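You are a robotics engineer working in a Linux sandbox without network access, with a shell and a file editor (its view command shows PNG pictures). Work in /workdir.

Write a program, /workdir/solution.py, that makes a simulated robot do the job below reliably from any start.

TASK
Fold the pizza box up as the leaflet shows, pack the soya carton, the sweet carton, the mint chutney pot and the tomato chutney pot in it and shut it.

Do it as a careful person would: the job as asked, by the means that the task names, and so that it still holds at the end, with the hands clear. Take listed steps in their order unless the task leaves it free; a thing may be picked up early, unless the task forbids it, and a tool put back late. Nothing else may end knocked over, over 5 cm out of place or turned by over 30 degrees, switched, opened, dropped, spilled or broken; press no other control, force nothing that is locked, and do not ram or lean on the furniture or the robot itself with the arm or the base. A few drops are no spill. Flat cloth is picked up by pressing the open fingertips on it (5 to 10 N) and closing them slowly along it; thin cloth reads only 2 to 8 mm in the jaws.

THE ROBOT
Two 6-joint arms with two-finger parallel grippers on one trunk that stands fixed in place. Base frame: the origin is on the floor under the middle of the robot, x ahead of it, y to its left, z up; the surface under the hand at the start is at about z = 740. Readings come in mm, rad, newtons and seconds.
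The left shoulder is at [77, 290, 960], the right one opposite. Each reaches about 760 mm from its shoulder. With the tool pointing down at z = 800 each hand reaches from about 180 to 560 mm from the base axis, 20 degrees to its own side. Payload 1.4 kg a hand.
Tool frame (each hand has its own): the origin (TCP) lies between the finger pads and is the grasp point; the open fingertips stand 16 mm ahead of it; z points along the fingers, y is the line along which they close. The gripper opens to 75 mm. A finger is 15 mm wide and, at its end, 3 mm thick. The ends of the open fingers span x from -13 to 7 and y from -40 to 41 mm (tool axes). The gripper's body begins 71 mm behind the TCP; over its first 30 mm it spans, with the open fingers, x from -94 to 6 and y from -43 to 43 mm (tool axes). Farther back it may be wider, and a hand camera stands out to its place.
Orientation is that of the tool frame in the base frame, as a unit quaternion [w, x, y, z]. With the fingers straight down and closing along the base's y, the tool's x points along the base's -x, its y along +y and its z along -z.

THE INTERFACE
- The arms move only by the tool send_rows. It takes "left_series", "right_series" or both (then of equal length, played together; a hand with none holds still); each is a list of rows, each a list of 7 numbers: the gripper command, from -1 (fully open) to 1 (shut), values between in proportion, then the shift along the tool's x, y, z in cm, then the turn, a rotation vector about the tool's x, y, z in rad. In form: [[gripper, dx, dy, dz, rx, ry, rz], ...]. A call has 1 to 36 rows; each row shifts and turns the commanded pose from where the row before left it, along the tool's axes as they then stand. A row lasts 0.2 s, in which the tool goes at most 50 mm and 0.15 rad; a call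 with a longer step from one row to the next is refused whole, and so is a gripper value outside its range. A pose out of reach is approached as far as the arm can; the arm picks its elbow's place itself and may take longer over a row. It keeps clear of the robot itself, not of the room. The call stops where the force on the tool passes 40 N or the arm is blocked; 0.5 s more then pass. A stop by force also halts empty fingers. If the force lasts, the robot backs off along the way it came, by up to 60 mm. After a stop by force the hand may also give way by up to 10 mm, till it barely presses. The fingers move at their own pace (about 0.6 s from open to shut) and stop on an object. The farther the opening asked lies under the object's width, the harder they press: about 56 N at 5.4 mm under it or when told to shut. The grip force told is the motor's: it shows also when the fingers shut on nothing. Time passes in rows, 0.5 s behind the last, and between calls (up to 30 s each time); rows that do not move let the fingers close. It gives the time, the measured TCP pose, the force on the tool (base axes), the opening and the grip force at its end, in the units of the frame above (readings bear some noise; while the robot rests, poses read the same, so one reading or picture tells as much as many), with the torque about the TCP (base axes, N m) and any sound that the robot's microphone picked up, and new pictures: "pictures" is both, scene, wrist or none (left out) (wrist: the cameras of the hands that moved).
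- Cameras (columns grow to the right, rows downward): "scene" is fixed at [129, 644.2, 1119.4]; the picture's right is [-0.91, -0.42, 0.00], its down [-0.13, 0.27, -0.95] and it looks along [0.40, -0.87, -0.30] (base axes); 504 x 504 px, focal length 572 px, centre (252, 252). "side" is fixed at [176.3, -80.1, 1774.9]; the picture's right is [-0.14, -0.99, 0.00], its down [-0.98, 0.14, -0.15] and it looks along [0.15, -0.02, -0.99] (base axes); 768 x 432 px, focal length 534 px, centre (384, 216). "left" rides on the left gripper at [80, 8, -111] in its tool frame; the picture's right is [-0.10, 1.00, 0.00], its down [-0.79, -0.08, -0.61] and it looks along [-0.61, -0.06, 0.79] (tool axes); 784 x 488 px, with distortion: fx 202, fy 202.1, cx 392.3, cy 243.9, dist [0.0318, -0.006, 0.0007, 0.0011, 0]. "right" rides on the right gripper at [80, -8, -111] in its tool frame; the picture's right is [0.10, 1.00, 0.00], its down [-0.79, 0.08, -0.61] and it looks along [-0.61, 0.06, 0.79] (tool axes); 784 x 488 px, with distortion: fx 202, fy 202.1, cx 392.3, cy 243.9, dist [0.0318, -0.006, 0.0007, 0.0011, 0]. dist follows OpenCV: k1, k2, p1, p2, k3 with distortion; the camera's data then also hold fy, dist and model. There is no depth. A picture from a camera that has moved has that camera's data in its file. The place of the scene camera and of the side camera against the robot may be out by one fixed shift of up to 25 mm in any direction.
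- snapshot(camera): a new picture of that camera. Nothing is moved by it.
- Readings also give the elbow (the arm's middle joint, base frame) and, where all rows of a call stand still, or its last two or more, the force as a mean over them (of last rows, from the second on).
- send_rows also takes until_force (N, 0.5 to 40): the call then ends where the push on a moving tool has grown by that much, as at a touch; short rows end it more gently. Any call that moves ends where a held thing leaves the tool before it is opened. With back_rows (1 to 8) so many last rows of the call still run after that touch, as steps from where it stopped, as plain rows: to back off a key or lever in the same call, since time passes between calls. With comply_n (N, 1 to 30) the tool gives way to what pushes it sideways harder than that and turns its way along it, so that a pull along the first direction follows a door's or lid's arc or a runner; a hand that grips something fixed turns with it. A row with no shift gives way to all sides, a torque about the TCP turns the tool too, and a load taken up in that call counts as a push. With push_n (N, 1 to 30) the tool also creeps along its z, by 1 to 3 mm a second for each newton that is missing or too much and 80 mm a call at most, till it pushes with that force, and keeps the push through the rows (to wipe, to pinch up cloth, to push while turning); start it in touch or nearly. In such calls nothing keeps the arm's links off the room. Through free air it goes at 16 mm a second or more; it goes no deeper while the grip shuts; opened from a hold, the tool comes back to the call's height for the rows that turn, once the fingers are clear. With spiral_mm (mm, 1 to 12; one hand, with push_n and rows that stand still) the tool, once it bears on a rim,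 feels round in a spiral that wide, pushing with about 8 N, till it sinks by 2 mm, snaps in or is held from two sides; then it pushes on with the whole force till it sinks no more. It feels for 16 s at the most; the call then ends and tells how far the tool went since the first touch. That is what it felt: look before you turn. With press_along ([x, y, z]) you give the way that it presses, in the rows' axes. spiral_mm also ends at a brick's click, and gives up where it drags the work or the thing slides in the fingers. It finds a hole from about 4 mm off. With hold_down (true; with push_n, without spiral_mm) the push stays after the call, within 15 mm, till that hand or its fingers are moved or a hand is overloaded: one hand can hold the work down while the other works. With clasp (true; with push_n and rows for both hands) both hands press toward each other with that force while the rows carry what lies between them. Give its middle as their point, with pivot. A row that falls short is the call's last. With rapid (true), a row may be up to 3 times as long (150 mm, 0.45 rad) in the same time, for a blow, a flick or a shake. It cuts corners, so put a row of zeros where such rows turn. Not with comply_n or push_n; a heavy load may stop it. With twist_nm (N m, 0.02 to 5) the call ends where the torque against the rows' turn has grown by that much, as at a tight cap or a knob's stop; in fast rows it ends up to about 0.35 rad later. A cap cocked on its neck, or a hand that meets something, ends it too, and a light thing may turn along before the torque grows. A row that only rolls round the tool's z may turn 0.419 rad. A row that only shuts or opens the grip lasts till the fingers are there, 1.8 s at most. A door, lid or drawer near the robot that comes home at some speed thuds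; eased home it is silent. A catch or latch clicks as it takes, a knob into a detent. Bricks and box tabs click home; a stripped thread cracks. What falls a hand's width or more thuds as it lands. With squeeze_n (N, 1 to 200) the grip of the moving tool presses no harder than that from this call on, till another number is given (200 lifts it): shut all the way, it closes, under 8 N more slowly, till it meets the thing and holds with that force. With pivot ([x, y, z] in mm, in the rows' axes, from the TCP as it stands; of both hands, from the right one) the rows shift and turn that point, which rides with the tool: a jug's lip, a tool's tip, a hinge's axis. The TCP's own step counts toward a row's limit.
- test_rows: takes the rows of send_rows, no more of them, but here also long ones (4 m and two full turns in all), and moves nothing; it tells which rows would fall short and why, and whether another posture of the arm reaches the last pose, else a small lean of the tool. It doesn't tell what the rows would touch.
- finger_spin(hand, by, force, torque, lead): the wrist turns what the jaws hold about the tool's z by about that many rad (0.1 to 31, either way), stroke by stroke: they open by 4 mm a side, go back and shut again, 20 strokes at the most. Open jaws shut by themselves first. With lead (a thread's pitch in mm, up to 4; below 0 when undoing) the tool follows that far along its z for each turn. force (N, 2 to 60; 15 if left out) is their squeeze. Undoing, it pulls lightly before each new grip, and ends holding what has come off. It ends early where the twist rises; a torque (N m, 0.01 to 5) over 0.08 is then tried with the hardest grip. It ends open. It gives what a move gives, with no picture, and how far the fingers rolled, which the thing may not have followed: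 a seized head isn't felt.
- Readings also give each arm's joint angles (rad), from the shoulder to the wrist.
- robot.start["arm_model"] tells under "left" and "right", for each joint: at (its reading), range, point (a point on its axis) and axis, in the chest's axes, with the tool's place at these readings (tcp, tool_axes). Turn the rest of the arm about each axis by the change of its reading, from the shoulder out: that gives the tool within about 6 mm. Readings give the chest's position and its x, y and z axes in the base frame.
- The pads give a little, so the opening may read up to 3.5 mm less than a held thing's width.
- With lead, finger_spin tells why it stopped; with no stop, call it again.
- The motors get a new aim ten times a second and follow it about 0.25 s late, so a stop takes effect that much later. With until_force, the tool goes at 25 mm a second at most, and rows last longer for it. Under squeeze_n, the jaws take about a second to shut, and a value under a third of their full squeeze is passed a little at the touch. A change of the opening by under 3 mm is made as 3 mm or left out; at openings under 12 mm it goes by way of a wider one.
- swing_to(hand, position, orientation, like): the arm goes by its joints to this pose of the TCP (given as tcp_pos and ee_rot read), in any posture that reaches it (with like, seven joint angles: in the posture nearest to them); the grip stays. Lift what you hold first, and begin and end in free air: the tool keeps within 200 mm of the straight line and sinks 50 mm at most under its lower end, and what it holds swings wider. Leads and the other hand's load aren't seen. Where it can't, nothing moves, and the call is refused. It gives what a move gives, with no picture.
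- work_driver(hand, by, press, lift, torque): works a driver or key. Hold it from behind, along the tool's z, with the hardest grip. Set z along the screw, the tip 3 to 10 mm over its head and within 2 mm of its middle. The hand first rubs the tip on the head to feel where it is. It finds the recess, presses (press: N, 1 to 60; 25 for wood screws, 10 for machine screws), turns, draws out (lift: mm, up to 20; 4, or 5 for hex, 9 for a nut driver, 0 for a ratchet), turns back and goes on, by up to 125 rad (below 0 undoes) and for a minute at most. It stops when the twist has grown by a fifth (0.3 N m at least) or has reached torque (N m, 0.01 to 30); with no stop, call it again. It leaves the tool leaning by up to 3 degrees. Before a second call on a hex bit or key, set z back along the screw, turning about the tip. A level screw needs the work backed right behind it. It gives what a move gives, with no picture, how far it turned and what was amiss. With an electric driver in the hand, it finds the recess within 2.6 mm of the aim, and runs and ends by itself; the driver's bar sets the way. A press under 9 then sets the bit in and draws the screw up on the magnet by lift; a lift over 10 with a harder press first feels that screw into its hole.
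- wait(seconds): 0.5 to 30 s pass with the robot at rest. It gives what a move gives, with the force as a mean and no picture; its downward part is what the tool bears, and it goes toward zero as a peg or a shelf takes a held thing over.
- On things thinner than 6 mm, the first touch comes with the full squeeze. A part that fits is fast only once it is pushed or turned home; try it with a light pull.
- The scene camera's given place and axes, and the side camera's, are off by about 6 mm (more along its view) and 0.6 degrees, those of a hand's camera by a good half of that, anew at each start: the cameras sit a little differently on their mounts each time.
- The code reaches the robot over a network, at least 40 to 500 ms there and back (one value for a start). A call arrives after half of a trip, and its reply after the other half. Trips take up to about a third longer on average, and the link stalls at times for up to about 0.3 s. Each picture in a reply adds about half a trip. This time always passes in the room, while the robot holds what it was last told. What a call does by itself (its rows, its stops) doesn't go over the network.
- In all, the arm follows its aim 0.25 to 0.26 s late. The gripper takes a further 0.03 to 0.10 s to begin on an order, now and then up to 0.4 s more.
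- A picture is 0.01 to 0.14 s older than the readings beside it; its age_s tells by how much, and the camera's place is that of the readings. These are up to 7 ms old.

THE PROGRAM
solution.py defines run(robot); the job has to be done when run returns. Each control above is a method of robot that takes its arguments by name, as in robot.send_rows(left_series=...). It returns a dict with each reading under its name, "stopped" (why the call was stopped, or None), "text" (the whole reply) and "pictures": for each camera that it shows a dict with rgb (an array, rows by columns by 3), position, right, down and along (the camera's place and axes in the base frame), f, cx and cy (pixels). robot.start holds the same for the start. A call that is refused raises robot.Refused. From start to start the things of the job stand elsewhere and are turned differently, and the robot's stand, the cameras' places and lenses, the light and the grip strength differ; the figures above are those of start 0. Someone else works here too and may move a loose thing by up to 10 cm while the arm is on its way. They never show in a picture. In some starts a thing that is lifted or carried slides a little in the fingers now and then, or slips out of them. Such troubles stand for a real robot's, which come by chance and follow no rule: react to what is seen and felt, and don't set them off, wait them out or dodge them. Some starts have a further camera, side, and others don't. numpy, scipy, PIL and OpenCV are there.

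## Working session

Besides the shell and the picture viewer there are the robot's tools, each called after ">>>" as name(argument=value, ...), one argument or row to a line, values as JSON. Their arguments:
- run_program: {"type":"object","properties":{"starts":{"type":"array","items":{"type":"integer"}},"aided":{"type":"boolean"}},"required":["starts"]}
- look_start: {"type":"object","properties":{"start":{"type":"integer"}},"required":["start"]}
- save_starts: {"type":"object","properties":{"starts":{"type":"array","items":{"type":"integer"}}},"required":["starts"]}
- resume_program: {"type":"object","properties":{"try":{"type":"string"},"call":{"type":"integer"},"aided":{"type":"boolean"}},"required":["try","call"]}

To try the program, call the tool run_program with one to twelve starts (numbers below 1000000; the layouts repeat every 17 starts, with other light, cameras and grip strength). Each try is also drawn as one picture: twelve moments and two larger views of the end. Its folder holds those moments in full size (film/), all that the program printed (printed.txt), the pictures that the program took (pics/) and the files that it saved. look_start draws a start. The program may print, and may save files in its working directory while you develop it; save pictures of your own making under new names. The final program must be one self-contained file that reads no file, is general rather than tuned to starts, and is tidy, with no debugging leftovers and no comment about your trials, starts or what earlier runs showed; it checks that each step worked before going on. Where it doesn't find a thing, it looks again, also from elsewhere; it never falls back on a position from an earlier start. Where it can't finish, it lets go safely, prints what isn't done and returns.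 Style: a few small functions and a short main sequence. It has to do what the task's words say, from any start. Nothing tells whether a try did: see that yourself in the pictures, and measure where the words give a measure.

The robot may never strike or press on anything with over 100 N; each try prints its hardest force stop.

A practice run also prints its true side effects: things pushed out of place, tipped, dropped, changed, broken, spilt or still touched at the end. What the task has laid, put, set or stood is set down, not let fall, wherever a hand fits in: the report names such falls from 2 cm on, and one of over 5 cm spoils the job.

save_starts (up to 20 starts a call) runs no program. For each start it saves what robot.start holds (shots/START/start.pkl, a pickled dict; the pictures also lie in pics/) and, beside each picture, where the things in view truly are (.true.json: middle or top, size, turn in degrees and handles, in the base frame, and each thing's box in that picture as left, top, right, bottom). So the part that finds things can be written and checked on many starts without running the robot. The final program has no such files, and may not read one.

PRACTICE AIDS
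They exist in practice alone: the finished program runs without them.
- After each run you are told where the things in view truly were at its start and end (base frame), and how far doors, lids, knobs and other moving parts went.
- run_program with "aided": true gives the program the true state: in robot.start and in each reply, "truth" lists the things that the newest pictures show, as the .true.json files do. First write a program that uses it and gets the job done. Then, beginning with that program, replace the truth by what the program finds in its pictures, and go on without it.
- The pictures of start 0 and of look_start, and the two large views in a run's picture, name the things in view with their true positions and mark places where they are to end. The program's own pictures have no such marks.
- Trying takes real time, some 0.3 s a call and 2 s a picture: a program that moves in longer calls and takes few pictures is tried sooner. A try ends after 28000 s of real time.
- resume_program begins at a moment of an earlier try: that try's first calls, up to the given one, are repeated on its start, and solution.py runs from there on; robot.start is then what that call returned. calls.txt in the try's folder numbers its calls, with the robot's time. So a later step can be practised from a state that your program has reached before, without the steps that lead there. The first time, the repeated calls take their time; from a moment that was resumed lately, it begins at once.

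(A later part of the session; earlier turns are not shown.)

```bash
cd /workdir && ls && ls src dev tmp | head -150 && wc -l src/*.py && ./brief 116
```

```text
brief
build
dev
lg
mk
pics
pr
prs
pt
runs
shots
sm
solution.py
src
start0
tmp
dev:
all.py
coll.py
e1.py
e2.py
e3.py
e4.py
e5.py
fit0.py
h.py
harness.py
kin.py
lib0.py
tail.py
vis.py
x.py
x1.py
x2.py
x3.py
x4.py
x5.py
x6.py

src:
a_base.py
b_box.py
c_vision.py
d_world.py
e_arm.py
f_survey.py
g_fold.py
h_two.py
i_items.py
j_pack.py
j_towel.py
k_main.py

tmp:
a.png
a.py
b.png
b.py
berth.py
c.py
c1.py
cal.pkl
cal1.py
cal2.py
catch.py
clean.py
cps.pkl
crop.py
d.py
dry.py
dry_more.py
e.py
e1.py
ed.py
f.py
flex.pkl
ft.py
g.py
geo.py
h.py
h_keep.py
held.pkl
held.py
it1.py
it2.py
it3.py
last.py
lay.py
left.npz
lg.py
lib.py
loc.pkl
loc.py
log.pkl
m0.png
m1.png
mkloc.py
mont.py
mont2.py
mont3.py
q.py
r.py
r1.py
r2.py
r3.py
r4.py
r5.py
r6.py
reach.py
reach2.py
replay.py
right.npz
s.py
set1.py
set2.py
set4.py
show.py
snkA.pkl
src_ctx10
src_ctx11
src_ctx12
src_ctx14
src_ctx15
src_ctx8
src_ctx9
st1.py
t1.py
t2.py
t3.py
t4.py
t5.py
t6.py
t7.py
tabs.py
tail.py
top.py
top2.py
try1.py
tw.py
v1.py
  124 src/a_base.py
  110 src/b_box.py
  107 src/c_vision.py
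  195 src/d_world.py
  266 src/e_arm.py
  160 src/f_survey.py
  119 src/g_fold.py
  230 src/h_two.py
   97 src/i_items.py
  176 src/j_pack.py
   53 src/j_towel.py
  220 src/k_main.py
 1857 total
116_start48: 56=0|65 MISHAP the towel is caught on the blank |EXC Hopeless('the towel is caught on the blank') ['experiment:1956', 'persist:1840', 'retu|
116_start49: 49=0|58 MISHAP the towel is caught on the blank |EXC Hopeless('the towel is caught on the blank') ['experiment:1956', 'persist:1840', 'retu|
116_start50: 43=0|44=1|114=2|208=3|242=4|291=5|400=6|434=7|528=8|549 shut? [346, 346] 0.021 90.9 88.4 back=90 be+=90 be-=90|549=9|
116_start51: 52=0|53=1|146=2|238=3|272=4|330=5|436=6|464=7|560=8|582 shut? [344, 343] 0.043 90.6 88.4 back=90 be+=90 be-=90|582=9|
116_start52: 36=0|37=1|116=2|207=3|242=4| ## stopped 294 row 1 (left hand): the force on the tool passed its limit at 40 N (the rea|294 MISHAP stopped in row 1 (left hand): the force on the tool passed its limit at 40 N (t|301=5|410=6|452=7|538=8|559 shut? [380, 379] 0.018 91.0 88.4 back=90 be+=90 be-=90|559=9|
116_start55: 35=0|36=1|138=2|220=3|258=4|322=5|436=6|468=7|635 MISHAP the mint chutney pot was not found |648 MISHAP the mint chutney pot was not found |661 MISHAP the mint chutney pot was not found |674 MISHAP the mint chutney pot was not found |687 MISHAP the mint chutney pot was not found |EXC Stuck('the mint chutney pot was not found') ['experiment:1956', 'persist:1840', 'pack_|
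116_start58: 40=0|41=1| ## stopped 132 row 12 (right hand): the force on the tool passed its limit at 40 N (the r|133 MISHAP stopped in row 12 (right hand): the force on the tool passed its limit at 40 N |183=2|292=3|333=4|392=5|505=6|535=7|642=8|664 shut? [295, 299] 0.013 90.7 88.7 be+=90 back=90 be-=90|664=9|
116_start61: 36=0|37=1| ## stopped 54 row 5 (left hand): the force on the tool passed its limit at 40 N (the read|55 MISHAP stopped in row 5 (left hand): the force on the tool passed its limit at 40 N (th|149=2|246=3|285=4|343=5|481=6|514=7|643=8|666 shut? [299, 0] 0.037 89.9 88.9 be+=90 back=90|666=9|
116_start62: 45=0|46=1|152=2|253=3|293=4|344=5|468=6|497=7|634=8|655 shut? [383, 382] 0.024 91.1 87.7 be+=90 back=90|655=9|
116_start64: 35=0|36=1|148=2|253=3|298=4|350=5|461=6| ## stopped 497 row 16 (left hand): the force on the tool passed its limit at 40 N (the re|498 MISHAP stopped in row 16 (left hand): the force on the tool passed its limit at 40 N (|508=7|658=8|668 MISHAP a wing does not slip into the box inner=96 top=83 w+=80 lid=62 box(364,-12,0,18|721 MISHAP a wing does not slip into the box w+=87 lid=59 box(370,-11,0,185,0)|768 MISHAP a wing does not slip into the box inner=92 top=87 w+=88 lid=59 box(373,-40,0,18|820 MISHAP a wing does not slip into the box inner=88 top=91 w+=88 lid=57 box(371,-38,0,18|881 MISHAP a wing does not slip into the box inner=87 top=92 lid=57 box(372,-41,0,185,0)|EXC Stuck('a wing does not slip into the box') ['experiment:1956', 'persist:1840', 'shut_l|
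```

```bash
cd /workdir && cat src/a_base.py src/b_box.py src/d_world.py
```

```text
"""Folds the pizza box as its leaflet shows, packs the two cartons and the two pots in it and shuts it.

Lengths are in mm, forces in N; angles are in degrees, except for joint angles and rotation vectors.
The box frame lies on the table under the middle of the box's floor: y points to the lid, z up.
"""
from copy import deepcopy
from typing import NamedTuple

import cv2
import numpy as np
from scipy.optimize import least_squares, minimize
from scipy.spatial.transform import Rotation

TABLE = 740.0
EX, EY, EZ = np.eye(3)


class Stuck(Exception):
    """A step could not be done."""


class Stopped(Stuck):
    """The robot ended a move early."""


class Hopeless(Stuck):
    """Trying the step again would not help."""


def vec(*values):
    return np.array(values, float)


def spin(rotvec):
    return cv2.Rodrigues(np.array(rotvec, float))[0]


def rotvec_of(R):
    return Rotation.from_matrix(R).as_rotvec()


def rx(degrees):
    return spin(np.radians(degrees) * EX)


def ry(degrees):
    return spin(np.radians(degrees) * EY)


def rz(degrees):
    return spin(np.radians(degrees) * EZ)


def sincos(degrees):
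    return np.sin(np.radians(degrees)), np.cos(np.radians(degrees))


def wrap(degrees):
    return (degrees + 180) % 360 - 180


def heading(direction):
    return np.degrees(np.arctan2(direction[1], direction[0]))


def down(yaw, lean=0.0, toward=0.0):
    """The tool pointing down with its x at the heading yaw, its top then leant toward a heading."""
    return rz(toward) @ ry(lean) @ rz(yaw - toward) @ np.diag([1.0, -1.0, -1.0])


# ---------------------------------------------------------------- kinematics

SIDE = {'left': 1.0, 'right': -1.0}
LIMITS = np.array([[-2.58, 3.02], [-1.53, 2.05], [0.30, 3.05], [-1.535, 1.535], [0.04, 3.10], [-2.059, 2.059]])
WRIST_TO_TCP = vec(44, 0, 166.3)
TIP = vec(0, 0, 16)


def links(hand):
    """Axis and offset of each joint, from the shoulder out."""
    s = SIDE[hand]
    return [(-s * EZ, vec(60, 300 * s, 960)), (EY, vec(20, 0, 0)), (EY, vec(0, 0, 264)),
            (EY, vec(-60, 0, 245)), (-s * EX, vec(0, 0, 74)), (EY, vec(0, 0, 0))]


def forward(hand, q, flaws=None):
    """TCP position, orientation and Jacobian at the joint angles q; flaws shift and turn each link."""
    p, R, points, axes = np.zeros(3), np.eye(3), [], []
    for i, (axis, offset) in enumerate(links(hand)):
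        p = p + R @ offset
        if flaws is not None:
            p, R = p + R @ flaws[i, :3], R @ spin(flaws[i, 3:])
        points.append(p)
        axes.append(R @ axis)
        R = R @ spin(q[i] * axis)
    R = R @ spin(SIDE[hand] * np.pi / 2 * EX)
    p = p + R @ WRIST_TO_TCP
    return p, R, np.vstack([np.cross(axes, p - np.array(points)).T, np.array(axes).T])


def inverse(hand, p, R):
    """Joint angles for a TCP pose, and the least margin to a joint's limit (negative out of reach)."""
    s, upper, lower = SIDE[hand], 264.0, 252.3
    wrist = p - R @ WRIST_TO_TCP - links(hand)[0][1]
    x, _, z = (rz(-heading(wrist)) @ R).T
    pitch = np.pi + np.arctan2(-z[0], -z[2])
    axis5 = vec(np.cos(pitch), 0, -np.sin(pitch))
    out = np.hypot(wrist[0], wrist[1]) - 20 - 74 * np.sin(pitch)
    up = wrist[2] - 74 * np.cos(pitch)
    span = np.hypot(out, up)
    bend = np.arccos(np.clip((span ** 2 - upper ** 2 - lower ** 2) / (2 * upper * lower), -1, 1))
    shoulder = np.arctan2(out, up) - np.arctan2(lower * np.sin(bend), upper + lower * np.cos(bend))
    elbow = bend + 0.2402
    q = vec(-s * np.radians(heading(wrist)), shoulder, elbow, pitch - shoulder - elbow,
            np.pi / 2 + s * np.arcsin(np.clip(z[1], -1, 1)), s * np.arctan2(np.cross(axis5, x) @ -z, axis5 @ x))
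    return q, min((q - LIMITS[:, 0]).min(), (LIMITS[:, 1] - q).min(), (upper + lower - span) / 150)


def reading(reply, hand):
    """The TCP pose as the motors tell it."""
    w, x, y, z = reply[hand + '_ee_rot']
    return vec(*reply[hand + '_tcp_pos']), Rotation.from_quat([x, y, z, w]).as_matrix()


# ---------------------------------------------------------------- the blank

HALF_CARD = 1.5


class Panel(NamedTuple):
    """A panel of the flat blank: its crease lies `at` mm along the direction `out`, which leads away from its parent."""
    parent: str
    out: np.ndarray
    at: float
    outline: np.ndarray


def blank_panels():
    """The panels by name, parents first; + and - tell the side of the box's x axis."""
    def whole(*half):
        return vec(*half, *[(-x, y) for x, y in reversed(half)])

    panels = {
        'floor': Panel('', EX, 0, whole((86.5, -91.5), (86.5, 91.5))),
        'front': Panel('floor', -EY, 91.5, whole((86.5, -141.6), (86.5, -91.5))),
        'top': Panel('front', -EY, 141.6, whole((84, -148.3), (84, -141.6))),
        'inner': Panel('top', -EY, 148.3, whole((30, -196), (32, -199), (63, -199), (65, -196), (80.5, -196), (84, -148.3))),
        'back': Panel('floor', EY, 91.5, whole((86.5, 91.5), (86.5, 141.2))),
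        'lid': Panel('back', EY, 141.2, whole((82, 141.2), (82, 314.7))),
        'flap': Panel('lid', EY, 314.7, whole((76.5, 314.7), (64.5, 356)))}
    ear = vec((89, 88.2), (134.8, 88.2), (134.8, 126), (124.5, 146.5), (89, 146.5))
    wing = vec((82, 147), (84, 147), (105, 160), (114, 172), (117, 178), (122.6, 191), (123.8, 196), (123.8, 291), (86, 306), (82, 306))
    for s, mark in ((1, '+'), (-1, '-')):
        panels['side' + mark] = Panel('floor', s * EX, 86.5, vec((86.5, -88.2), (136.5, -88.2), (136.5, 88.2), (86.5, 88.2)) * (s, 1))
        panels['front ear' + mark] = Panel('side' + mark, -EY, 88.2, ear * (s, -1))
        panels['back ear' + mark] = Panel('side' + mark, EY, 88.2, ear * (s, 1))
        panels['wing' + mark] = Panel('lid', s * EX, 82, wing * (s, 1))
    return panels


def blank_map():
    """The number of the panel at each square mm of the flat blank, counted from 1."""
    labels = np.zeros((800, 800), np.uint8)
    for number, panel in enumerate(PANELS.values(), 1):
        cv2.fillPoly(labels, [np.round(panel.outline + 400).astype(np.int32)], number)
    return labels


def edge_samples(outline, spacing=5.0):
    """Points along an outline and the outward normals there."""
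    points, normals = [], []
    hand = np.sign(cv2.contourArea(outline.astype(np.float32), True))
    for a, b in zip(outline, np.roll(outline, -1, 0)):
        length = np.linalg.norm(b - a)
        tx, ty = (b - a) / length
        for along in np.arange(3, length - 2.9, spacing):
            points.append((a[0] + along * tx, a[1] + along * ty, 0))
            normals.append((hand * ty, -hand * tx, 0))
    return vec(*points), vec(*normals)


PANELS = blank_panels()
CREASES = list(PANELS)[1:]
BLANK_MAP = blank_map()
EDGES = [edge_samples(panel.outline) for panel in PANELS.values()]
EDGE_POINT, EDGE_NORMAL = (np.vstack(part) for part in zip(*EDGES))
EDGE_PANEL = np.concatenate([[i] * len(points) for i, (points, _) in enumerate(EDGES)])


def panel_frames(angles):
    """For each panel the rotation and shift that take the flat blank into the box frame, at these crease angles."""
    frames = {'floor': (np.eye(3), HALF_CARD * EZ)}
    for name, angle in zip(CREASES, angles):
        parent, out, at, _ = PANELS[name]
        R, t = frames[parent]
        fold = spin(np.radians(angle) * vec(out[1], -out[0], 0))
        frames[name] = R @ fold, t + R @ (at * out - fold @ (at * out))
    return tuple(np.array(part) for part in zip(*frames.values()))


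def folded(panel, point, angles):
    """Where a point of the flat blank comes to lie with the named creases at these angles."""
    R, t = (part[list(PANELS).index(panel)] for part in panel_frames([angles.get(name, 0) for name in CREASES]))
    return R @ point + t


def hits_box(angles, eye, points):
    """Which of the rays from the eye through the points meet the box."""
    hit = np.zeros(len(points), bool)
    for number, (R, t) in enumerate(zip(*panel_frames(angles)), 1):
        start, rays = (eye - t) @ R, (points - eye) @ R
        far = -start[2] / (rays[:, 2] + 1e-9)
        x, y = np.clip(start[:2] + far[:, None] * rays[:, :2] + 400.5, 0, 799).astype(int).T
        hit |= (far > 0) & (BLANK_MAP[y, x] == number)
    return hit


def silhouette(angles, eye):
    """The edge samples that show against the background: index, offset to the card's face, place and outward direction."""
    R, t = (part[EDGE_PANEL] for part in panel_frames(angles))
    points, normals = np.einsum('nij,nj->ni', R, EDGE_POINT) + t, np.einsum('nij,nj->ni', R, EDGE_NORMAL)
    outward = np.cross(np.cross(R[:, :, 2], normals), points - eye)
    outward *= (np.sign(np.sum(outward * normals, 1)) / np.linalg.norm(outward, axis=1))[:, None]
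    face = HALF_CARD * np.sign(np.sum(outward * R[:, :, 2], 1))
    points = points + face[:, None] * R[:, :, 2]
    seen = np.flatnonzero(~hits_box(angles, eye, points + 2 * outward) & ~hits_box(angles, eye, points + 5 * outward))
    return seen, face[seen], points[seen], outward[seen]


def edge_places(angles, index, face):
    R, t = (part[EDGE_PANEL[index]] for part in panel_frames(angles))
    return np.einsum('nij,nj->ni', R, EDGE_POINT[index] + face[:, None] * EZ) + t


# ---------------------------------------------------------------- what is known

APEX = vec(7, 39.2, 12.5)    # the tool point at which fingertip_pixel finds an open finger
SLOTS = {'left': np.s_[3:45], 'right': np.s_[45:87]}


class World:
    """A Kalman filter over the box's place and the flaws of both arms and their cameras, with the crease angles beside it."""

    def __init__(self):
        self.state, sigma = np.zeros(87), np.ones(87)
        for hand in SIDE:
            flaws = [np.r_[[2.0] * 3, 0.005 + 0.04 * np.abs(axis)] for axis, _ in links(hand)] + [vec(4, 4, 4, 0.008, 0.008, 0.008)]
            flaws[0][:3] = 5
            sigma[SLOTS[hand]] = np.ravel(flaws)
        self.spread = np.diag(sigma ** 2)
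        self.angles, self.doubts = np.zeros(len(CREASES)), np.full(len(CREASES), 0.05)
        self.limits = {}

    @property
    def origin(self):
        return vec(self.state[0], self.state[1], TABLE)

    @property
    def axes(self):
        return rz(self.state[2])

    def angle(self, crease):
        return self.angles[CREASES.index(crease)]

    def expect(self, crease, angle, doubt):
        self.angles[CREASES.index(crease)], self.doubts[CREASES.index(crease)] = angle, doubt
        NEW.add(crease)  #dev

    def loosen(self, shift=8.0, turn=3.0):
        """The box may have moved, and its raised panels a little."""
        self.doubts = np.maximum(self.doubts, 3.0 * (self.angles > 3))
        self.spread[:3], self.spread[:, :3] = 0, 0
        self.spread[:3, :3] = np.diag([shift, shift, turn]) ** 2

    def join_arms(self, places):
        """Shifts and turns the arms' bases so that the places where each found the box become one; their flaws are then final."""
        def base_flaw(hand, place):
            base, old, turn = links(hand)[0][1], self.state[SLOTS[hand]][:6], rz(place[2] - places[hand][2])
            return np.r_[vec(*place[:2], 0) + turn @ (base + old[:3] - vec(*places[hand][:2], 0)) - base, rotvec_of(turn @ spin(old[3:]))]

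        self.state[:3] = least_squares(lambda place: np.ravel([base_flaw(hand, place) / (6, 6, 6, 1, 1, 0.045) for hand in SIDE]),
                                       self.state[:3]).x
        for hand in SIDE:
            self.state[SLOTS[hand]][:6] = base_flaw(hand, self.state[:3])
        self.spread[3:], self.spread[:, 3:] = 0, 0

    def tool(self, hand, q, slack, state=None):
        """The true TCP pose at the joint readings q; slack tells to which side the shoulder's play was last taken up."""
        flaws = (self.state if state is None else state)[SLOTS[hand]].reshape(7, 6)
        weight = 8.6 * np.sin(q[1]) + 5.3 * np.sin(q[1] + q[2] - 0.24) + 1.5 * np.sin(q[1:4].sum())
        return forward(hand, q + vec(-0.0033 * slack, 0.0013 * (weight - 9), 0, 0, 0, 0), flaws)[:2]

    def camera(self, picture, state=None):
        """The true pose of the camera that took a picture."""
        flaw = (self.state if state is None else state)[SLOTS[picture['camera']]][-6:]
        position, axes = nudged(picture['mount'], flaw)
        p, R = self.tool(picture['camera'], picture['joints'], picture['slack'], state)
        return p + R @ position, R @ axes

    def camera_at_box(self, picture, state):
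        position, axes = self.camera(picture, state)
        back = rz(-state[2])
        return back @ (position - vec(state[0], state[1], TABLE)), back @ axes

    def slopes(self, measure, camera):
        """The Jacobian of a measure of the state that depends on the box and one camera."""
        value = measure(self.state)
        H = np.zeros((len(value), len(self.state)))
        for i in np.r_[0:3, SLOTS[camera]]:
            H[:, i] = (measure(self.state + 1e-4 * (np.arange(len(self.state)) == i)) - value) / 1e-4
        return H

    def learn_fingertips(self, pictures):
        """Ties a hand's camera to its open fingertips, from pictures with different backgrounds."""
        first = pictures[0]
        grey = np.max([cv2.GaussianBlur(picture['rgb'].astype(np.float32).mean(2), (0, 0), 0.5) for picture in pictures], 0)

        def apexes(state):
            return project(first, nudged(first['mount'], state[SLOTS[first['camera']]][-6:]), APEX * vec((1, 1, 1), (1, -1, 1))).ravel()

        miss = np.ravel([fingertip_pixel(grey, guess) for guess in apexes(self.state).reshape(2, 2)]) - apexes(self.state)
        if np.all(np.abs(miss) < 14):
            H = self.slopes(apexes, first['camera'])
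            gain = self.spread @ H.T @ np.linalg.inv(H @ self.spread @ H.T + 0.4 ** 2 * np.eye(4))
            self.state, self.spread = self.state + gain @ miss, self.spread - gain @ H @ self.spread

    def card_limit(self, picture):
        """The brownness that parts card from table in this camera's pictures."""
        if picture['camera'] not in self.limits:
            colours = colours_at(picture, project(picture, self.camera(picture), table_grid(220, 560, -560, 400, 4, TABLE)))
            lit = colours[..., 1] > 0.6 * np.percentile(colours[..., 1], 80)
            counts, bins = np.histogram(brownness(colours[lit]), np.arange(-0.3, 1.0, 0.02))
            counts = np.convolve(counts, [1, 2, 3, 2, 1], 'same')
            gap = round(CARD_OVER_TABLE / 0.02)
            self.limits[picture['camera']] = bins[np.argmax(counts[:-gap] * np.sqrt(counts[gap:]))] + 0.01 + CARD_OVER_TABLE / 2
        return self.limits[picture['camera']]

    def votes(self, picture, grid):
        """For points of the table: 1 where the picture shows card toward them, -1 where it doesn't, 0 where it is too dark to tell.

        Once the walls stand, they shade the card between them, so that dark brown counts as well.
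        """
        colours = colours_at(picture, project(picture, self.camera(picture), grid))
        above = brownness(colours) - self.card_limit(picture)
        lit = colours[..., 1] > 0.45 * np.percentile(colours[..., 1][colours[..., 1] > 0], 80)
        shaded = (above > 0) & (colours[..., 1] > 0) & (self.angle('front') > 80)
        return np.where(lit, np.where((above > 0) & (above < 0.3), 1, -1), shaded).astype(np.float32)

    def search(self, picture, turns, reach=np.inf):
        """Puts the box where its shape best covers the card in a picture, trying these turns of it and shifts up to reach."""
        grid, patch = table_grid(-240, 1040, -880, 680, 4, TABLE), table_grid(-400, 400, -400, 400, 4, 0)
        sight = grid - self.camera(picture)[0]
        votes = self.votes(picture, grid) * (sight[..., 2] ** 2 / np.sum(sight ** 2, 2)).astype(np.float32)
        eye, places, best = self.camera_at_box(picture, self.state)[0], grid[100:-99, 100:-99, :2], (-np.inf,)
        near = (np.linalg.norm(places - self.state[:2], axis=2) < reach).astype(np.uint8)
        shape = hits_box(self.angles, eye, patch.reshape(-1, 3)).reshape(patch.shape[:2]).astype(np.float32)
        shape = 1.5 * shape - 0.5 * cv2.dilate(shape, np.ones((11, 11)))
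        for yaw in self.state[2] + turns:
            turned = cv2.warpAffine(shape, cv2.getRotationMatrix2D((100, 100), -yaw, 1), shape.shape)
            _, score, _, (column, row) = cv2.minMaxLoc(cv2.matchTemplate(votes, turned, cv2.TM_CCORR), near)
            best = max(best, (score, *places[row, column], yaw))
        self.state[:3] = best[1:]
        self.loosen(25, 6)

    def read_creases(self, picture):
        """Gives each crease in doubt the angle at which the box's shape best covers the card in a picture and ends at sharp edges."""
        patch, pose = table_grid(-260, 260, -300, 420, 4, 0), self.camera_at_box(picture, self.state)
        votes = self.votes(picture, self.origin + patch @ self.axes.T).ravel()
        rays, votes = patch.reshape(-1, 3)[votes != 0], votes[votes != 0]
        for i in np.flatnonzero(self.doubts >= UNSURE):
            tries = np.arange(max(0, self.angles[i] - 2.5 * self.doubts[i]), self.angles[i] + 2.5 * self.doubts[i], 3.0)
            shapes = np.where(np.arange(len(CREASES)) == i, tries[:, None], self.angles)
            scores = [votes[hits_box(shape, pose[0], rays)].sum() - 30 * blurred_outline(picture, pose, shape).sum() for shape in shapes]
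            self.angles[i], self.doubts[i] = tries[np.argmax(scores - ((tries - self.angles[i]) / self.doubts[i]) ** 2)], 4.0

    def see(self, picture, least):
        """Updates everything from the box's outline in a picture; gives the count of its points found, or 0 if they are too few."""
        def away_from(pose):
            def measure(state):
                position, axes = self.camera_at_box(picture, state)
                return np.r_[position - pose[0], rotvec_of(axes @ pose[1].T)]
            return measure

        noise = np.diag(vec(0.7, 0.7, 0.7, 0.0025, 0.0025, 0.0025) ** 2)
        guess = self.camera_at_box(picture, self.state)
        H = self.slopes(away_from(guess), picture['camera'])
        before = H @ self.spread @ H.T + noise
        change, after, support = match_box(picture, guess, before, self.angles, self.doubts, self.card_limit(picture))
        if support < least:
            return 0
        start, measure = self.state, away_from(nudged(guess, change))
        for _ in range(3):
            H = self.slopes(measure, picture['camera'])
            gain = self.spread @ H.T @ np.linalg.inv(H @ self.spread @ H.T + noise)
            self.state = start + gain @ (H @ (self.state - start) - measure(self.state))
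        settled = np.eye(len(start)) - gain @ H
        self.spread = settled @ self.spread @ settled.T + gain @ (noise + after[:6, :6]) @ gain.T
        self.angles, self.doubts = self.angles + change[6:], np.sqrt(np.diag(after)[6:])
        return support

    def has_stayed(self, picture):
        """Whether a picture shows what little it shows of the box's outline where that was."""
        now = deepcopy(self)
        now.loosen(5, 2)
        return now.see(picture, 30) > 0 and np.linalg.norm(now.state[:3] - self.state[:3]) < 7

    def locate(self, picture, least):
        """Finds the box again, where it was or where its shape suggests, and then the creases in doubt; tells whether it did."""
        stayed, moved = deepcopy(self), deepcopy(self)
        stayed.loosen(12, 4)
        moved.search(picture, np.arange(-24, 25, 4.0), 150)
        here, there = stayed.see(picture, least), moved.see(picture, least)
        SCORE[:] = here, there  #dev
        if here or there:
            vars(self).update(vars(stayed if here > 0.9 * there else moved))
            if self.doubts.max() >= UNSURE:
                self.read_creases(picture)
                self.see(picture, least)
        return bool(here or there)


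def labelled(picture, camera, reply, slack=0.0):
    """A picture with what World needs to know of it: its camera, that camera's mount and the arm's joints."""
    position = vec(*picture['position'])
    u, _, vt = np.linalg.svd(vec(picture['right'], picture['down'], picture['along']).T)
    p, R = reading(reply, camera)
    return dict(picture, camera=camera, mount=((position - p) @ R, R.T @ u @ vt), joints=inverse(camera, p, R)[0], slack=slack)
```

```bash
cd /workdir && cat src/e_arm.py src/f_survey.py
```

```text
# ---------------------------------------------------------------- the arms

GIVE = 1 / vec(80, 80, 80, 10, 10, 10)          # rad per N m by which each motor gives way
FLEX = vec(1, 1, 1.7, 6, 6, 6) / 1000           # rad per N m by which each joint bends, unseen by its motor
STICKING = vec(6, 12, 13, 8, 7, 7) / 1000       # rad by which each joint trails its command
WRIST_TORQUE = 3.3                              # N m that the wrist bears without being taken for blocked
OPEN = 75.0
NO_FORCE = np.zeros(3)
TABLE_EDGE = 262.0          # beyond this x there is always table
SHELF = (192, 865)          # the robot's own shelf ends before this x and below this z; no command may enter it
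HAND_CORNERS = vec((103, 0, -100), *[(x, s * y, z) for x, y, z in ((7, 26, -55), (-99, 15, -65), (-60, 15, -35), (-30, 8, -10))
                                     for s in (1, -1)])      # with the jaws shut


class Aim(NamedTuple):
    """A true TCP pose, the jaws' opening (None keeps it) and the force to exert at the tool point `at`; base frame."""
    p: np.ndarray
    R: np.ndarray
    jaws: float = None
    force: np.ndarray = NO_FORCE
    at: np.ndarray = TIP

    def shifted(self, shift):
        return self._replace(p=self.p + shift)


def tip_at(point, R, jaws=None):
    return Aim(vec(*point) - R @ TIP, R, jaws)


def shelf_gap(p, R, jaws):
    """How far a hand stays ahead of the robot's shelf."""
    corners = p + (HAND_CORNERS + np.sign(HAND_CORNERS) * jaws / 2 * EY) @ R.T
    return min(corners[corners[:, 2] < SHELF[1], 0], default=np.inf) - SHELF[0]


class Arm:
    """Moves one soft arm to true poses: it allows for the arm's flaws, its friction and its give under a load."""

    def __init__(self, job, hand):
        self.job, self.world, self.hand = job, job.world, hand
        self.lag = np.array([-STICKING, STICKING])
        self.slack, self.jaws, self.force, self.at = np.zeros(6), OPEN, NO_FORCE, TIP
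        self.meant, self.command = self.joints, None
        self.home = Aim(vec(250, 420 * SIDE[hand], 985), down(180 + 15 * SIDE[hand]), OPEN)

    @property
    def joints(self):
        return inverse(self.hand, *reading(self.job.reply, self.hand))[0]

    @property
    def width(self):
        return self.job.reply[self.hand + '_gripper_width']

    @property
    def grip(self):
        return self.job.reply[self.hand + '_grip_force']

    def torques(self, q, force, lever):
        return forward(self.hand, q)[2].T @ np.r_[force, np.cross(lever, force)] / 1000

    def pose(self, q=None):
        """The true TCP pose at some joint readings of the unloaded arm, or else now."""
        if q is None:
            q = self.joints - FLEX * self.torques(self.joints, self.force, reading(self.job.reply, self.hand)[1] @ self.at)
        return self.world.tool(self.hand, q, self.slack[0])

    def point(self, on=TIP):
        """Where a point of the tool is, in the box frame."""
        p, R = self.pose()
        return (p + R @ on - self.world.origin) @ self.world.axes

    def solve(self, p, R):
        """The joint readings at a true pose, and their margin."""
        shift, turn = np.zeros(3), np.eye(3)
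        for _ in range(4):
            q, margin = inverse(self.hand, p + shift, turn @ R)
            (p_read, R_read), (p_true, R_true) = forward(self.hand, q)[:2], self.pose(q)
            shift, turn = p_read - p_true, R_read @ R_true.T
        return q, margin

    def margin(self, *aims):
        return min(self.solve(aim.p, aim.R)[1] for aim in aims)

    def ease(self, *aims):
        """The least margin at some aims, with the robot's shelf counted in."""
        solved = [(*self.solve(aim.p, aim.R), OPEN if aim.jaws is None else aim.jaws) for aim in aims]
        return min(min(margin, 0.1 + shelf_gap(*self.pose(q), jaws) / 80) for q, margin, jaws in solved)

    def ease_over(self, aim):
        return self.ease(aim, aim.shifted(65 * EZ))

    def swing(self, aim):
        """Goes to an aim through free air, whatever was commanded before."""
        q = self.solve(aim.p, aim.R)[0]
        self.slack = np.clip((q - self.joints) / STICKING, -1, 1)
        self.meant, self.force, self.command = q, NO_FORCE, forward(self.hand, q)[:2]
        self.job.call('swing_to', hand=self.hand, position=self.command[0].tolist(),
                      orientation=np.roll(Rotation.from_matrix(self.command[1]).as_quat(), 1).tolist(), like=np.insert(q, 2, 0).tolist())

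    def rows_to(self, q, jaws, force, lever):
        """The rows that take the command on, so that the joints will read q under this force."""
        self.slack = np.clip(self.slack + 2 * (q - self.meant) / STICKING, -1, 1)
        for _ in range(4):
            p, R, _ = forward(self.hand, q + self.lag.mean(0) + self.slack * (self.lag[1] - self.lag[0]) / 2
                              + (GIVE + FLEX) * self.torques(q, force, lever))
            too_near = -shelf_gap(p, R, jaws)
            if too_near < 1:
                break
            force = force + too_near / 7 * EX
        p0, R0 = self.command
        turn = rotvec_of(R0.T @ R)
        count = int(max(np.linalg.norm(p - p0) / 49, np.linalg.norm(turn) / 0.149)) + 1
        self.meant, self.command = q, (p, R)
        return [[float(np.clip(1 - 2 * jaws / OPEN, -1, 1)), *((p - p0) @ R0 @ spin(turn * i / count) / count / 10).tolist(),
                 *(turn / count).tolist()] for i in range(count)]

    def plan(self, aim, step, turn, by_joints):
        """The rows to an aim, in a straight line for the tool point that it names, or else by the joints."""
        (p0, R0), q0, jaws0, force0, at0 = self.pose(self.meant), self.meant, self.jaws, self.force, self.at
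        q1 = self.solve(aim.p, aim.R)[0]
        aim = aim._replace(force=aim.force / max(1, np.abs(self.torques(q1, aim.force, aim.R @ aim.at)[3:]).max() / WRIST_TORQUE))
        self.jaws, self.force, self.at = jaws0 if aim.jaws is None else aim.jaws, aim.force, aim.at
        start, end, whole = p0 + R0 @ aim.at, aim.p + aim.R @ aim.at, rotvec_of(R0.T @ aim.R)
        load = np.linalg.norm(aim.force - force0) + np.linalg.norm(np.cross(R0 @ (aim.at - at0), force0)) / 100
        count = 1 + int(max(np.linalg.norm(aim.p - p0) / step, np.linalg.norm(whole) / turn, load / 3,
                            by_joints * np.abs(q1 - q0).max() / turn))
        rows = []
        for share in np.arange(1, count + 1) / count:
            R = R0 @ spin(share * whole)
            q = q0 + share * (q1 - q0) if by_joints else self.solve(start + share * (end - start) - R @ aim.at, R)[0]
            jaws, force, at = (old + share * (new - old) for old, new in ((jaws0, self.jaws), (force0, aim.force), (at0, aim.at)))
            rows += self.rows_to(q, jaws, force, R @ at)
            check_hands(self, q)  #dev
        return rows

    def send(self, rows, **options):
        """Plays rows. A stop resets the commands of both hands, so the other hand then takes up its press again."""
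        reply = self.job.call('send_rows', **{self.hand + '_series': rows}, **options)
        if reply['stopped']:
            other = self.job.left if self.hand == 'right' else self.job.right
            self.meant, self.force, self.command, other.command = self.joints, NO_FORCE, reading(reply, self.hand), reading(reply, other.hand)
            if other.force.any():
                other.send([row for share in np.linspace(0.2, 1, 5)
                            for row in other.rows_to(other.meant, other.jaws, share * other.force, other.command[1] @ other.at)])
            raise Stopped(reply['stopped'])
        return reply

    def move(self, *aims, step=35, turn=0.11, by_joints=False, free=False, rest=0, **options):
        """Moves through aims; free says that nothing is touched at the end, so that the friction can be learnt."""
        if self.margin(*aims) < 0:
            raise Stuck(f'the {self.hand} hand cannot reach {aims[-1].p.round()}')
        before = self.joints
        if (aims[0].jaws or 0) > self.width:
            self.jaws = max(self.jaws, self.width)
        rows = [row for aim in aims for row in self.plan(aim, step, turn, by_joints)]
        rows += [[rows[-1][0], 0, 0, 0, 0, 0, 0]] * rest
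        pictures = options.pop('pictures', 'none')
        for first in range(0, len(rows), 36):
            reply = self.send(rows[first:first + 36], pictures=pictures if first + 36 >= len(rows) else 'none', **options)
            astray = first + 36 >= len(rows) and np.linalg.norm(self.pose()[0] - aims[-1].p) > 60
            if astray or any('out of reach' in key for key in reply):
                self.swing(Aim(*self.pose()))
                raise Stopped(f'the {self.hand} hand fell short')
        if free:
            self.learn_friction(before)

    def work_jaws(self, opening, squeeze=200):
        """Opens or shuts the jaws without moving the arm, and tells their width then."""
        self.jaws = opening
        self.send([[1 - 2 * opening / OPEN, 0, 0, 0, 0, 0, 0]], squeeze_n=squeeze)
        return self.width

    def learn_friction(self, before):
        trail = inverse(self.hand, *self.command)[0] - self.joints
        for joint, (way, moved) in enumerate(zip(self.slack, self.joints - before)):
            end = int(way > 0)
            if abs(way) > 0.95 and (way * moved > 0.003 or way * trail[joint] > way * self.lag[end, joint]):
                self.lag[end, joint] = np.clip(trail[joint], -0.04, 0.04)

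    def settle(self, aim, tolerance=1.0):
        """Creeps up on an aim in free air."""
        for _ in range(4):
            p, R = self.pose()
            if np.linalg.norm(p + R @ aim.at - aim.p - aim.R @ aim.at) < tolerance:
                break
            error = self.solve(aim.p, aim.R)[0] - self.joints
            self.slack = np.where(np.abs(error) > 0.002, np.sign(error), self.slack)
            self.move(aim, free=True)

    def follow(self, *aims, **options):
        """Moves through aims one by one; card that slips through the jaws ends a call, which is then taken up again."""
        for aim in aims:
            for last in (False, False, True):
                try:
                    self.move(aim, **options)
                    break
                except Stopped as stop:
                    if last or 'left the tool' not in str(stop):
                        raise

    def bear_down(self, aim, tolerance=9.0, **options):
        """Moves to an aim, and pushes down harder while the hand stays above it; tells whether it got there."""
        for extra in (0, 3, 6, 9):
            self.follow(aim._replace(force=aim.force - extra * EZ), **options)
            p, R = self.pose()
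            if (p + R @ aim.at - aim.p - aim.R @ aim.at)[2] < tolerance:
                return True
        return False

    def above(self, aim, height):
        """The aim over another at a height of the TCP; the hand leans toward or from its shoulder only as far as its reach demands."""
        inward = rz(heading(links(self.hand)[0][1] - aim.p))
        ways = [aim._replace(p=vec(*aim.p[:2], height), R=inward @ ry(lean) @ inward.T @ aim.R) for lean in sorted(range(-24, 45, 4), key=abs)]
        return next((way for way in ways if self.margin(way) > 0.01), ways[0])

    def travel(self, aim, height=TABLE + 130, **options):
        """Up to a height of the TCP, over to an aim and down to it."""
        lifted = [self.above(stop, height) for stop in (Aim(*self.pose(self.meant)), aim) if stop.p[2] < height - 1]
        self.move(*lifted, aim, by_joints=True, free=True, turn=0.14, **options)

    def withdraw(self, jaws=OPEN, height=TABLE + 90):
        """Lets go and rises along the fingers; the hand turns toward its posture at home only as far as its reach demands."""
        p, R = self.pose()
        self.meant = self.joints
        self.send(self.plan(Aim(p, R, jaws), 35, 0.11, False), squeeze_n=200)
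        rise, turn = max(0, height - p[2]), rotvec_of(R.T @ self.home.R)
        ways = [Aim(p + rise * way, R @ spin(share * turn), jaws) for share in np.linspace(0, 0.5, 11) for way in (R[:, 2] / R[2, 2], EZ)]
        self.move(max(ways, key=lambda way: min(self.ease(way), 0.03)), step=15, free=True)

    def park(self):
        self.travel(self.home)

    def picture(self, aim=None, **options):
        """A picture of the hand's camera, from an aim or from where it is."""
        if aim is None:
            reply = self.job.robot.snapshot(camera=self.hand)
        else:
            self.travel(aim, rest=2, pictures='wrist', **options)
            reply = self.job.reply
        return labelled(reply['pictures'][self.hand], self.hand, self.job.reply, self.slack[0])


class Job:
    """The robot, its last readings and what is known of the box and the snacks."""

    def __init__(self, robot):
        self.robot, self.reply, self.world = robot, robot.start, World()
        self.snacks, self.towel, self.table_edge, self.clicks = {}, None, TABLE_EDGE, 0
        self.rolled = self.splayed = False
        self.left, self.right = Arm(self, 'left'), Arm(self, 'right')

    def call(self, control, **arguments):
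        try:
            self.reply = getattr(self.robot, control)(**arguments)
        except self.robot.Refused as refusal:
            raise Stuck(f'the robot refused a move: {refusal}') from refusal
        self.clicks += str(self.reply.get('heard')).count('click')
        return self.reply

    def aim(self, point, R, jaws=None, force=NO_FORCE, on=TIP, at=None):
        """The aim that puts the tool point `on` at a point; point, orientation and force are given in the box frame."""
        origin, axes = self.world.origin, self.world.axes
        return Aim(origin + axes @ (vec(*point) - R @ on), axes @ R, jaws, axes @ vec(*force), on if at is None else at)


# ---------------------------------------------------------------- finding and moving the box

VIEWS = {'right': [((360, -200, 900), (180, 20, 180)), ((390, -140, 850), (115, 15, 90)), ((290, -160, 840), (135, 10, 0)),
                   ((430, -260, 840), (200, 25, 200)), ((380, -300, 850), (260, 15, 270)), ((300, -260, 830), (230, 5, 0))],
         'left': [((330, 60, 900), (130, 20, 130)), ((380, 20, 850), (80, 25, 110)), ((270, 60, 850), (70, 12, 0)),
                  ((370, 70, 860), (120, 5, 90)), ((280, 0, 840), (170, 10, 120)), ((300, -30, 840), (210, 15, 120)),
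                  ((440, -100, 815), (95, 35, 95)), ((330, -110, 810), (95, 35, 95)), ((330, -80, 810), (185, 8, 150))]}
CAMERA = vec(80, 0, -111)   # in the tool frame
CLEAR = 62.0                # a fingertip this high passes over the walls
BLANK_MIDDLE = vec(0, 72, 0)
BLANK_SPREAD = 145.0        # how far the flat blank's weight lies from its middle
# The notches in one side of the blank: mouth, seat, and the least and greatest heading at which a finger can push there.
NOTCHES = [(vec(129, 165, 0), vec(106, 153, 0), 140, 265), (vec(106, -168, 0), vec(90, -151, 0), 75, 195),
           (vec(100, 328, 0), vec(83, 313, 0), 170, 270)]


def survey(arm, turns):
    """Looks at the flat blank from several sides, which also shows the arm's flaws, and tells where this arm finds it."""
    world = arm.world
    before = world.state.copy(), world.spread.copy()
    for enough in (5, 3):
        world.state, world.spread = (part.copy() for part in before)
        pictures = [arm.picture(tip_at(point, down(*way), OPEN), height=0) for point, way in VIEWS[arm.hand]]
        world.learn_fingertips(pictures)
        seen = 0
        for picture in pictures:
            if not seen:
                world.search(picture, turns)
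            seen += world.see(picture, 80) > 0
        D('survey', seen, world.state[:3])  #dev
        if seen >= enough:
            return world.state[:3].copy()
    raise Stuck('the blank was not found')


def overhead(arm, x, y, height=340, yaw=0):
    """The aim that has a hand's camera look down on a point of the box."""
    lean = 27 if arm.hand == 'left' else 0
    return arm.job.aim(vec(x, y, 0) + rx(lean) @ (height * EZ), rx(lean) @ down(yaw, lean / 5), on=CAMERA)


def look(arm, *views, jaws=OPEN):
    """Finds the box, and the angles of the creases that are in doubt; a further view is taken only if need be."""
    world, (point, way) = arm.world, VIEWS[arm.hand][0]
    whole = overhead(arm, 85, 20, 310) if arm.hand == 'left' else overhead(arm, 65, 20)
    for view in (*views, whole, overhead(arm, 70, 20, 290), tip_at(point, down(*way))):
        if arm.margin(view) > 0.02:
            picture = arm.picture(view._replace(jaws=jaws))
            if world.locate(picture, 58):
                D('look', '%d/%d' % tuple(SCORE), world.state[:3], *[f'{n}:{a:.0f}' for n, a, d in zip(CREASES, world.angles, world.doubts) if n in NEW])  #dev
                NEW.clear()  #dev
                return picture
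            D('blind')  #dev
    raise Stuck('the box is out of sight')


def come_down(arm, point, R, jaws, height=CLEAR + 10):
    """Brings the fingertips straight down to a point of the box frame, without touching anything."""
    high, low = arm.job.aim((point[0], point[1], height), R, jaws), arm.job.aim(point, R, jaws)
    arm.travel(high, squeeze_n=200)
    arm.settle(high, 3)
    arm.move(low, step=15, free=True)
    arm.settle(low, 2)


def pin(arm, x, y, R, jaws=OPEN, press=20.0):
    """Holds the box's floor down on the table with the fingertips."""
    come_down(arm, (x, y, 17), R, jaws)
    arm.move(arm.job.aim((x, y, 0.5), R), arm.job.aim((x, y, 2.5), R, force=-press * EZ), step=4)


def unpin(arm):
    """Stops pressing, rises over the walls and draws back the way the hand leans."""
    p, R = arm.pose()
    arm.move(Aim(p, R), Aim(p + 8 * EZ, R), step=4)
    away = -R[:, 2] * (1, 1, 0)
    arm.move(Aim(p + 50 * EZ + 25 * away, R), Aim(p + 75 * EZ + 100 * away, R), step=20, free=True)


def off(place, goal):
    """How far a place (x, y and heading) of the box is from another, weighted by what matters for the arms' reach."""
    shift = goal - place + (rz(goal[2]) - rz(place[2])) @ BLANK_MIDDLE
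    return np.linalg.norm([1.2 * shift[0], 0.8 * shift[1], 2.6 * wrap(shift[2])])


def extent(place):
    """How far the flat blank reaches ahead and to the left, where the other things stand."""
    return (EDGE_POINT @ rz(-place[2])).max(0)[:2] + place[:2]


def shoved(place, seat, way):
    """The places through which the flat blank slides as a point of it is pushed at a heading, one for each 5 mm."""
    yaw, step, contact = place[2], rz(way) @ (5 * EX), vec(*place[:2], 0) + rz(place[2]) @ seat
    for _ in range(28):
        lever, contact = rz(yaw) @ (seat - BLANK_MIDDLE), contact + step
        yaw += np.degrees(np.cross(lever, step)[2] / (BLANK_SPREAD ** 2 + lever @ lever))
        yield vec(*(contact - rz(yaw) @ seat)[:2], yaw)


def best_shove(arm, goal):
    """The aims of the push within reach that brings the flat blank nearest to a place: into a notch, and on with it."""
    def cost(after):
        return off(after, goal) + 2 * np.maximum(extent(after) - free, 0).sum()

    job, place = arm.job, arm.world.state[:3]
    free = np.maximum(extent(place), extent(goal) + 5)
    edge = job.table_edge = min(job.table_edge, (EDGE_POINT @ rz(-place[2]))[:, 0].min() + place[0] + 25)
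    mirrored = [(mouth * (-1, 1, 1), seat * (-1, 1, 1), 180 - first, 180 - last) for mouth, seat, first, last in NOTCHES]
    shoves = [(*min((cost(after), 5 * count) for count, after in enumerate(shoved(place, seat, way), 1)), way, mouth, seat)
              for mouth, seat, first, last in NOTCHES + mirrored for way in place[2] + np.linspace(first, last, 16)]
    for _, length, way, mouth, seat in sorted(shoves, key=lambda shove: shove[0]):
        inward, along = (links(arm.hand)[0][1] - arm.world.origin) @ arm.world.axes - seat, rz(way - place[2]) @ EX
        lean = np.interp(np.hypot(*inward[:2]), (330, 630), (0, 43))
        for R in (down(heading(inward), lean, heading(inward)), *(rz(-place[2]) @ down(yaw, out) for out in (8, 18) for yaw in (90, 270))):
            aims = [job.aim(point, R, 0, force, TIP + 5 * EX * (lean > 5)) for point, force in (
                (mouth + 15 * EZ, NO_FORCE), (mouth, -2 * EZ), (seat, (seat - mouth) / 12 - 2 * EZ),
                (seat + length * along, 2.5 * along - 2 * EZ))]
            on_towel = job.towel is not None and np.linalg.norm(aims[1].p + aims[1].R @ TIP - job.towel) < 105
            if aims[1].p[0] > edge and not on_towel and arm.ease(aims[0].shifted(50 * EZ), *aims) > 0.08:
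                D('shove', seat[:2], wrap(way), length, list(shoved(place, seat, way))[length // 5 - 1])  #dev
                return aims
    raise Stuck('the blank is out of reach')


def shove_blank(arm, goal):
    """Pushes the flat blank toward a place, with the shut fingertips sliding on the table."""
    over, *stroke = best_shove(arm, goal)
    arm.travel(over.shifted(50 * EZ), height=0, squeeze_n=200)
    arm.move(over, step=15, free=True)
    arm.settle(over, 2)
    arm.move(*stroke, step=8)
    D('shoved', arm.pose()[0] - stroke[-1].p)  #dev
    unpin(arm)


def pull_box(arm, goal):
    """Slides the box to a place by the wall that the hand pinches."""
    world, point, R = arm.world, arm.point(), arm.world.axes.T @ arm.pose()[1]
    world.state[:3] = goal
    arm.follow(arm.job.aim(point, R), step=12)
    arm.settle(arm.job.aim(point, R), 4)
    world.state[:2] += (world.axes @ (arm.point() - point))[:2]


def carry_box(arm, goal):
    """Takes the box by its far side and slides it to a place."""
    come_down(arm, (-90, 30, 22), down(90), 55)
    if 1 < arm.work_jaws(0, 20) < 6:
        pull_box(arm, goal)
    arm.withdraw(45)


def place_box(arm, goal, within=12.0):
    """Brings the box to a place, unless it lies there within so many mm."""
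    for tries in range(10):
        if off(arm.world.state[:3], goal) < within + 2 * tries:
            return
        (carry_box if arm.world.angle('side-') > 60 else shove_blank)(arm, goal)
        look(arm)
    raise Stuck('the box does not slide')
```

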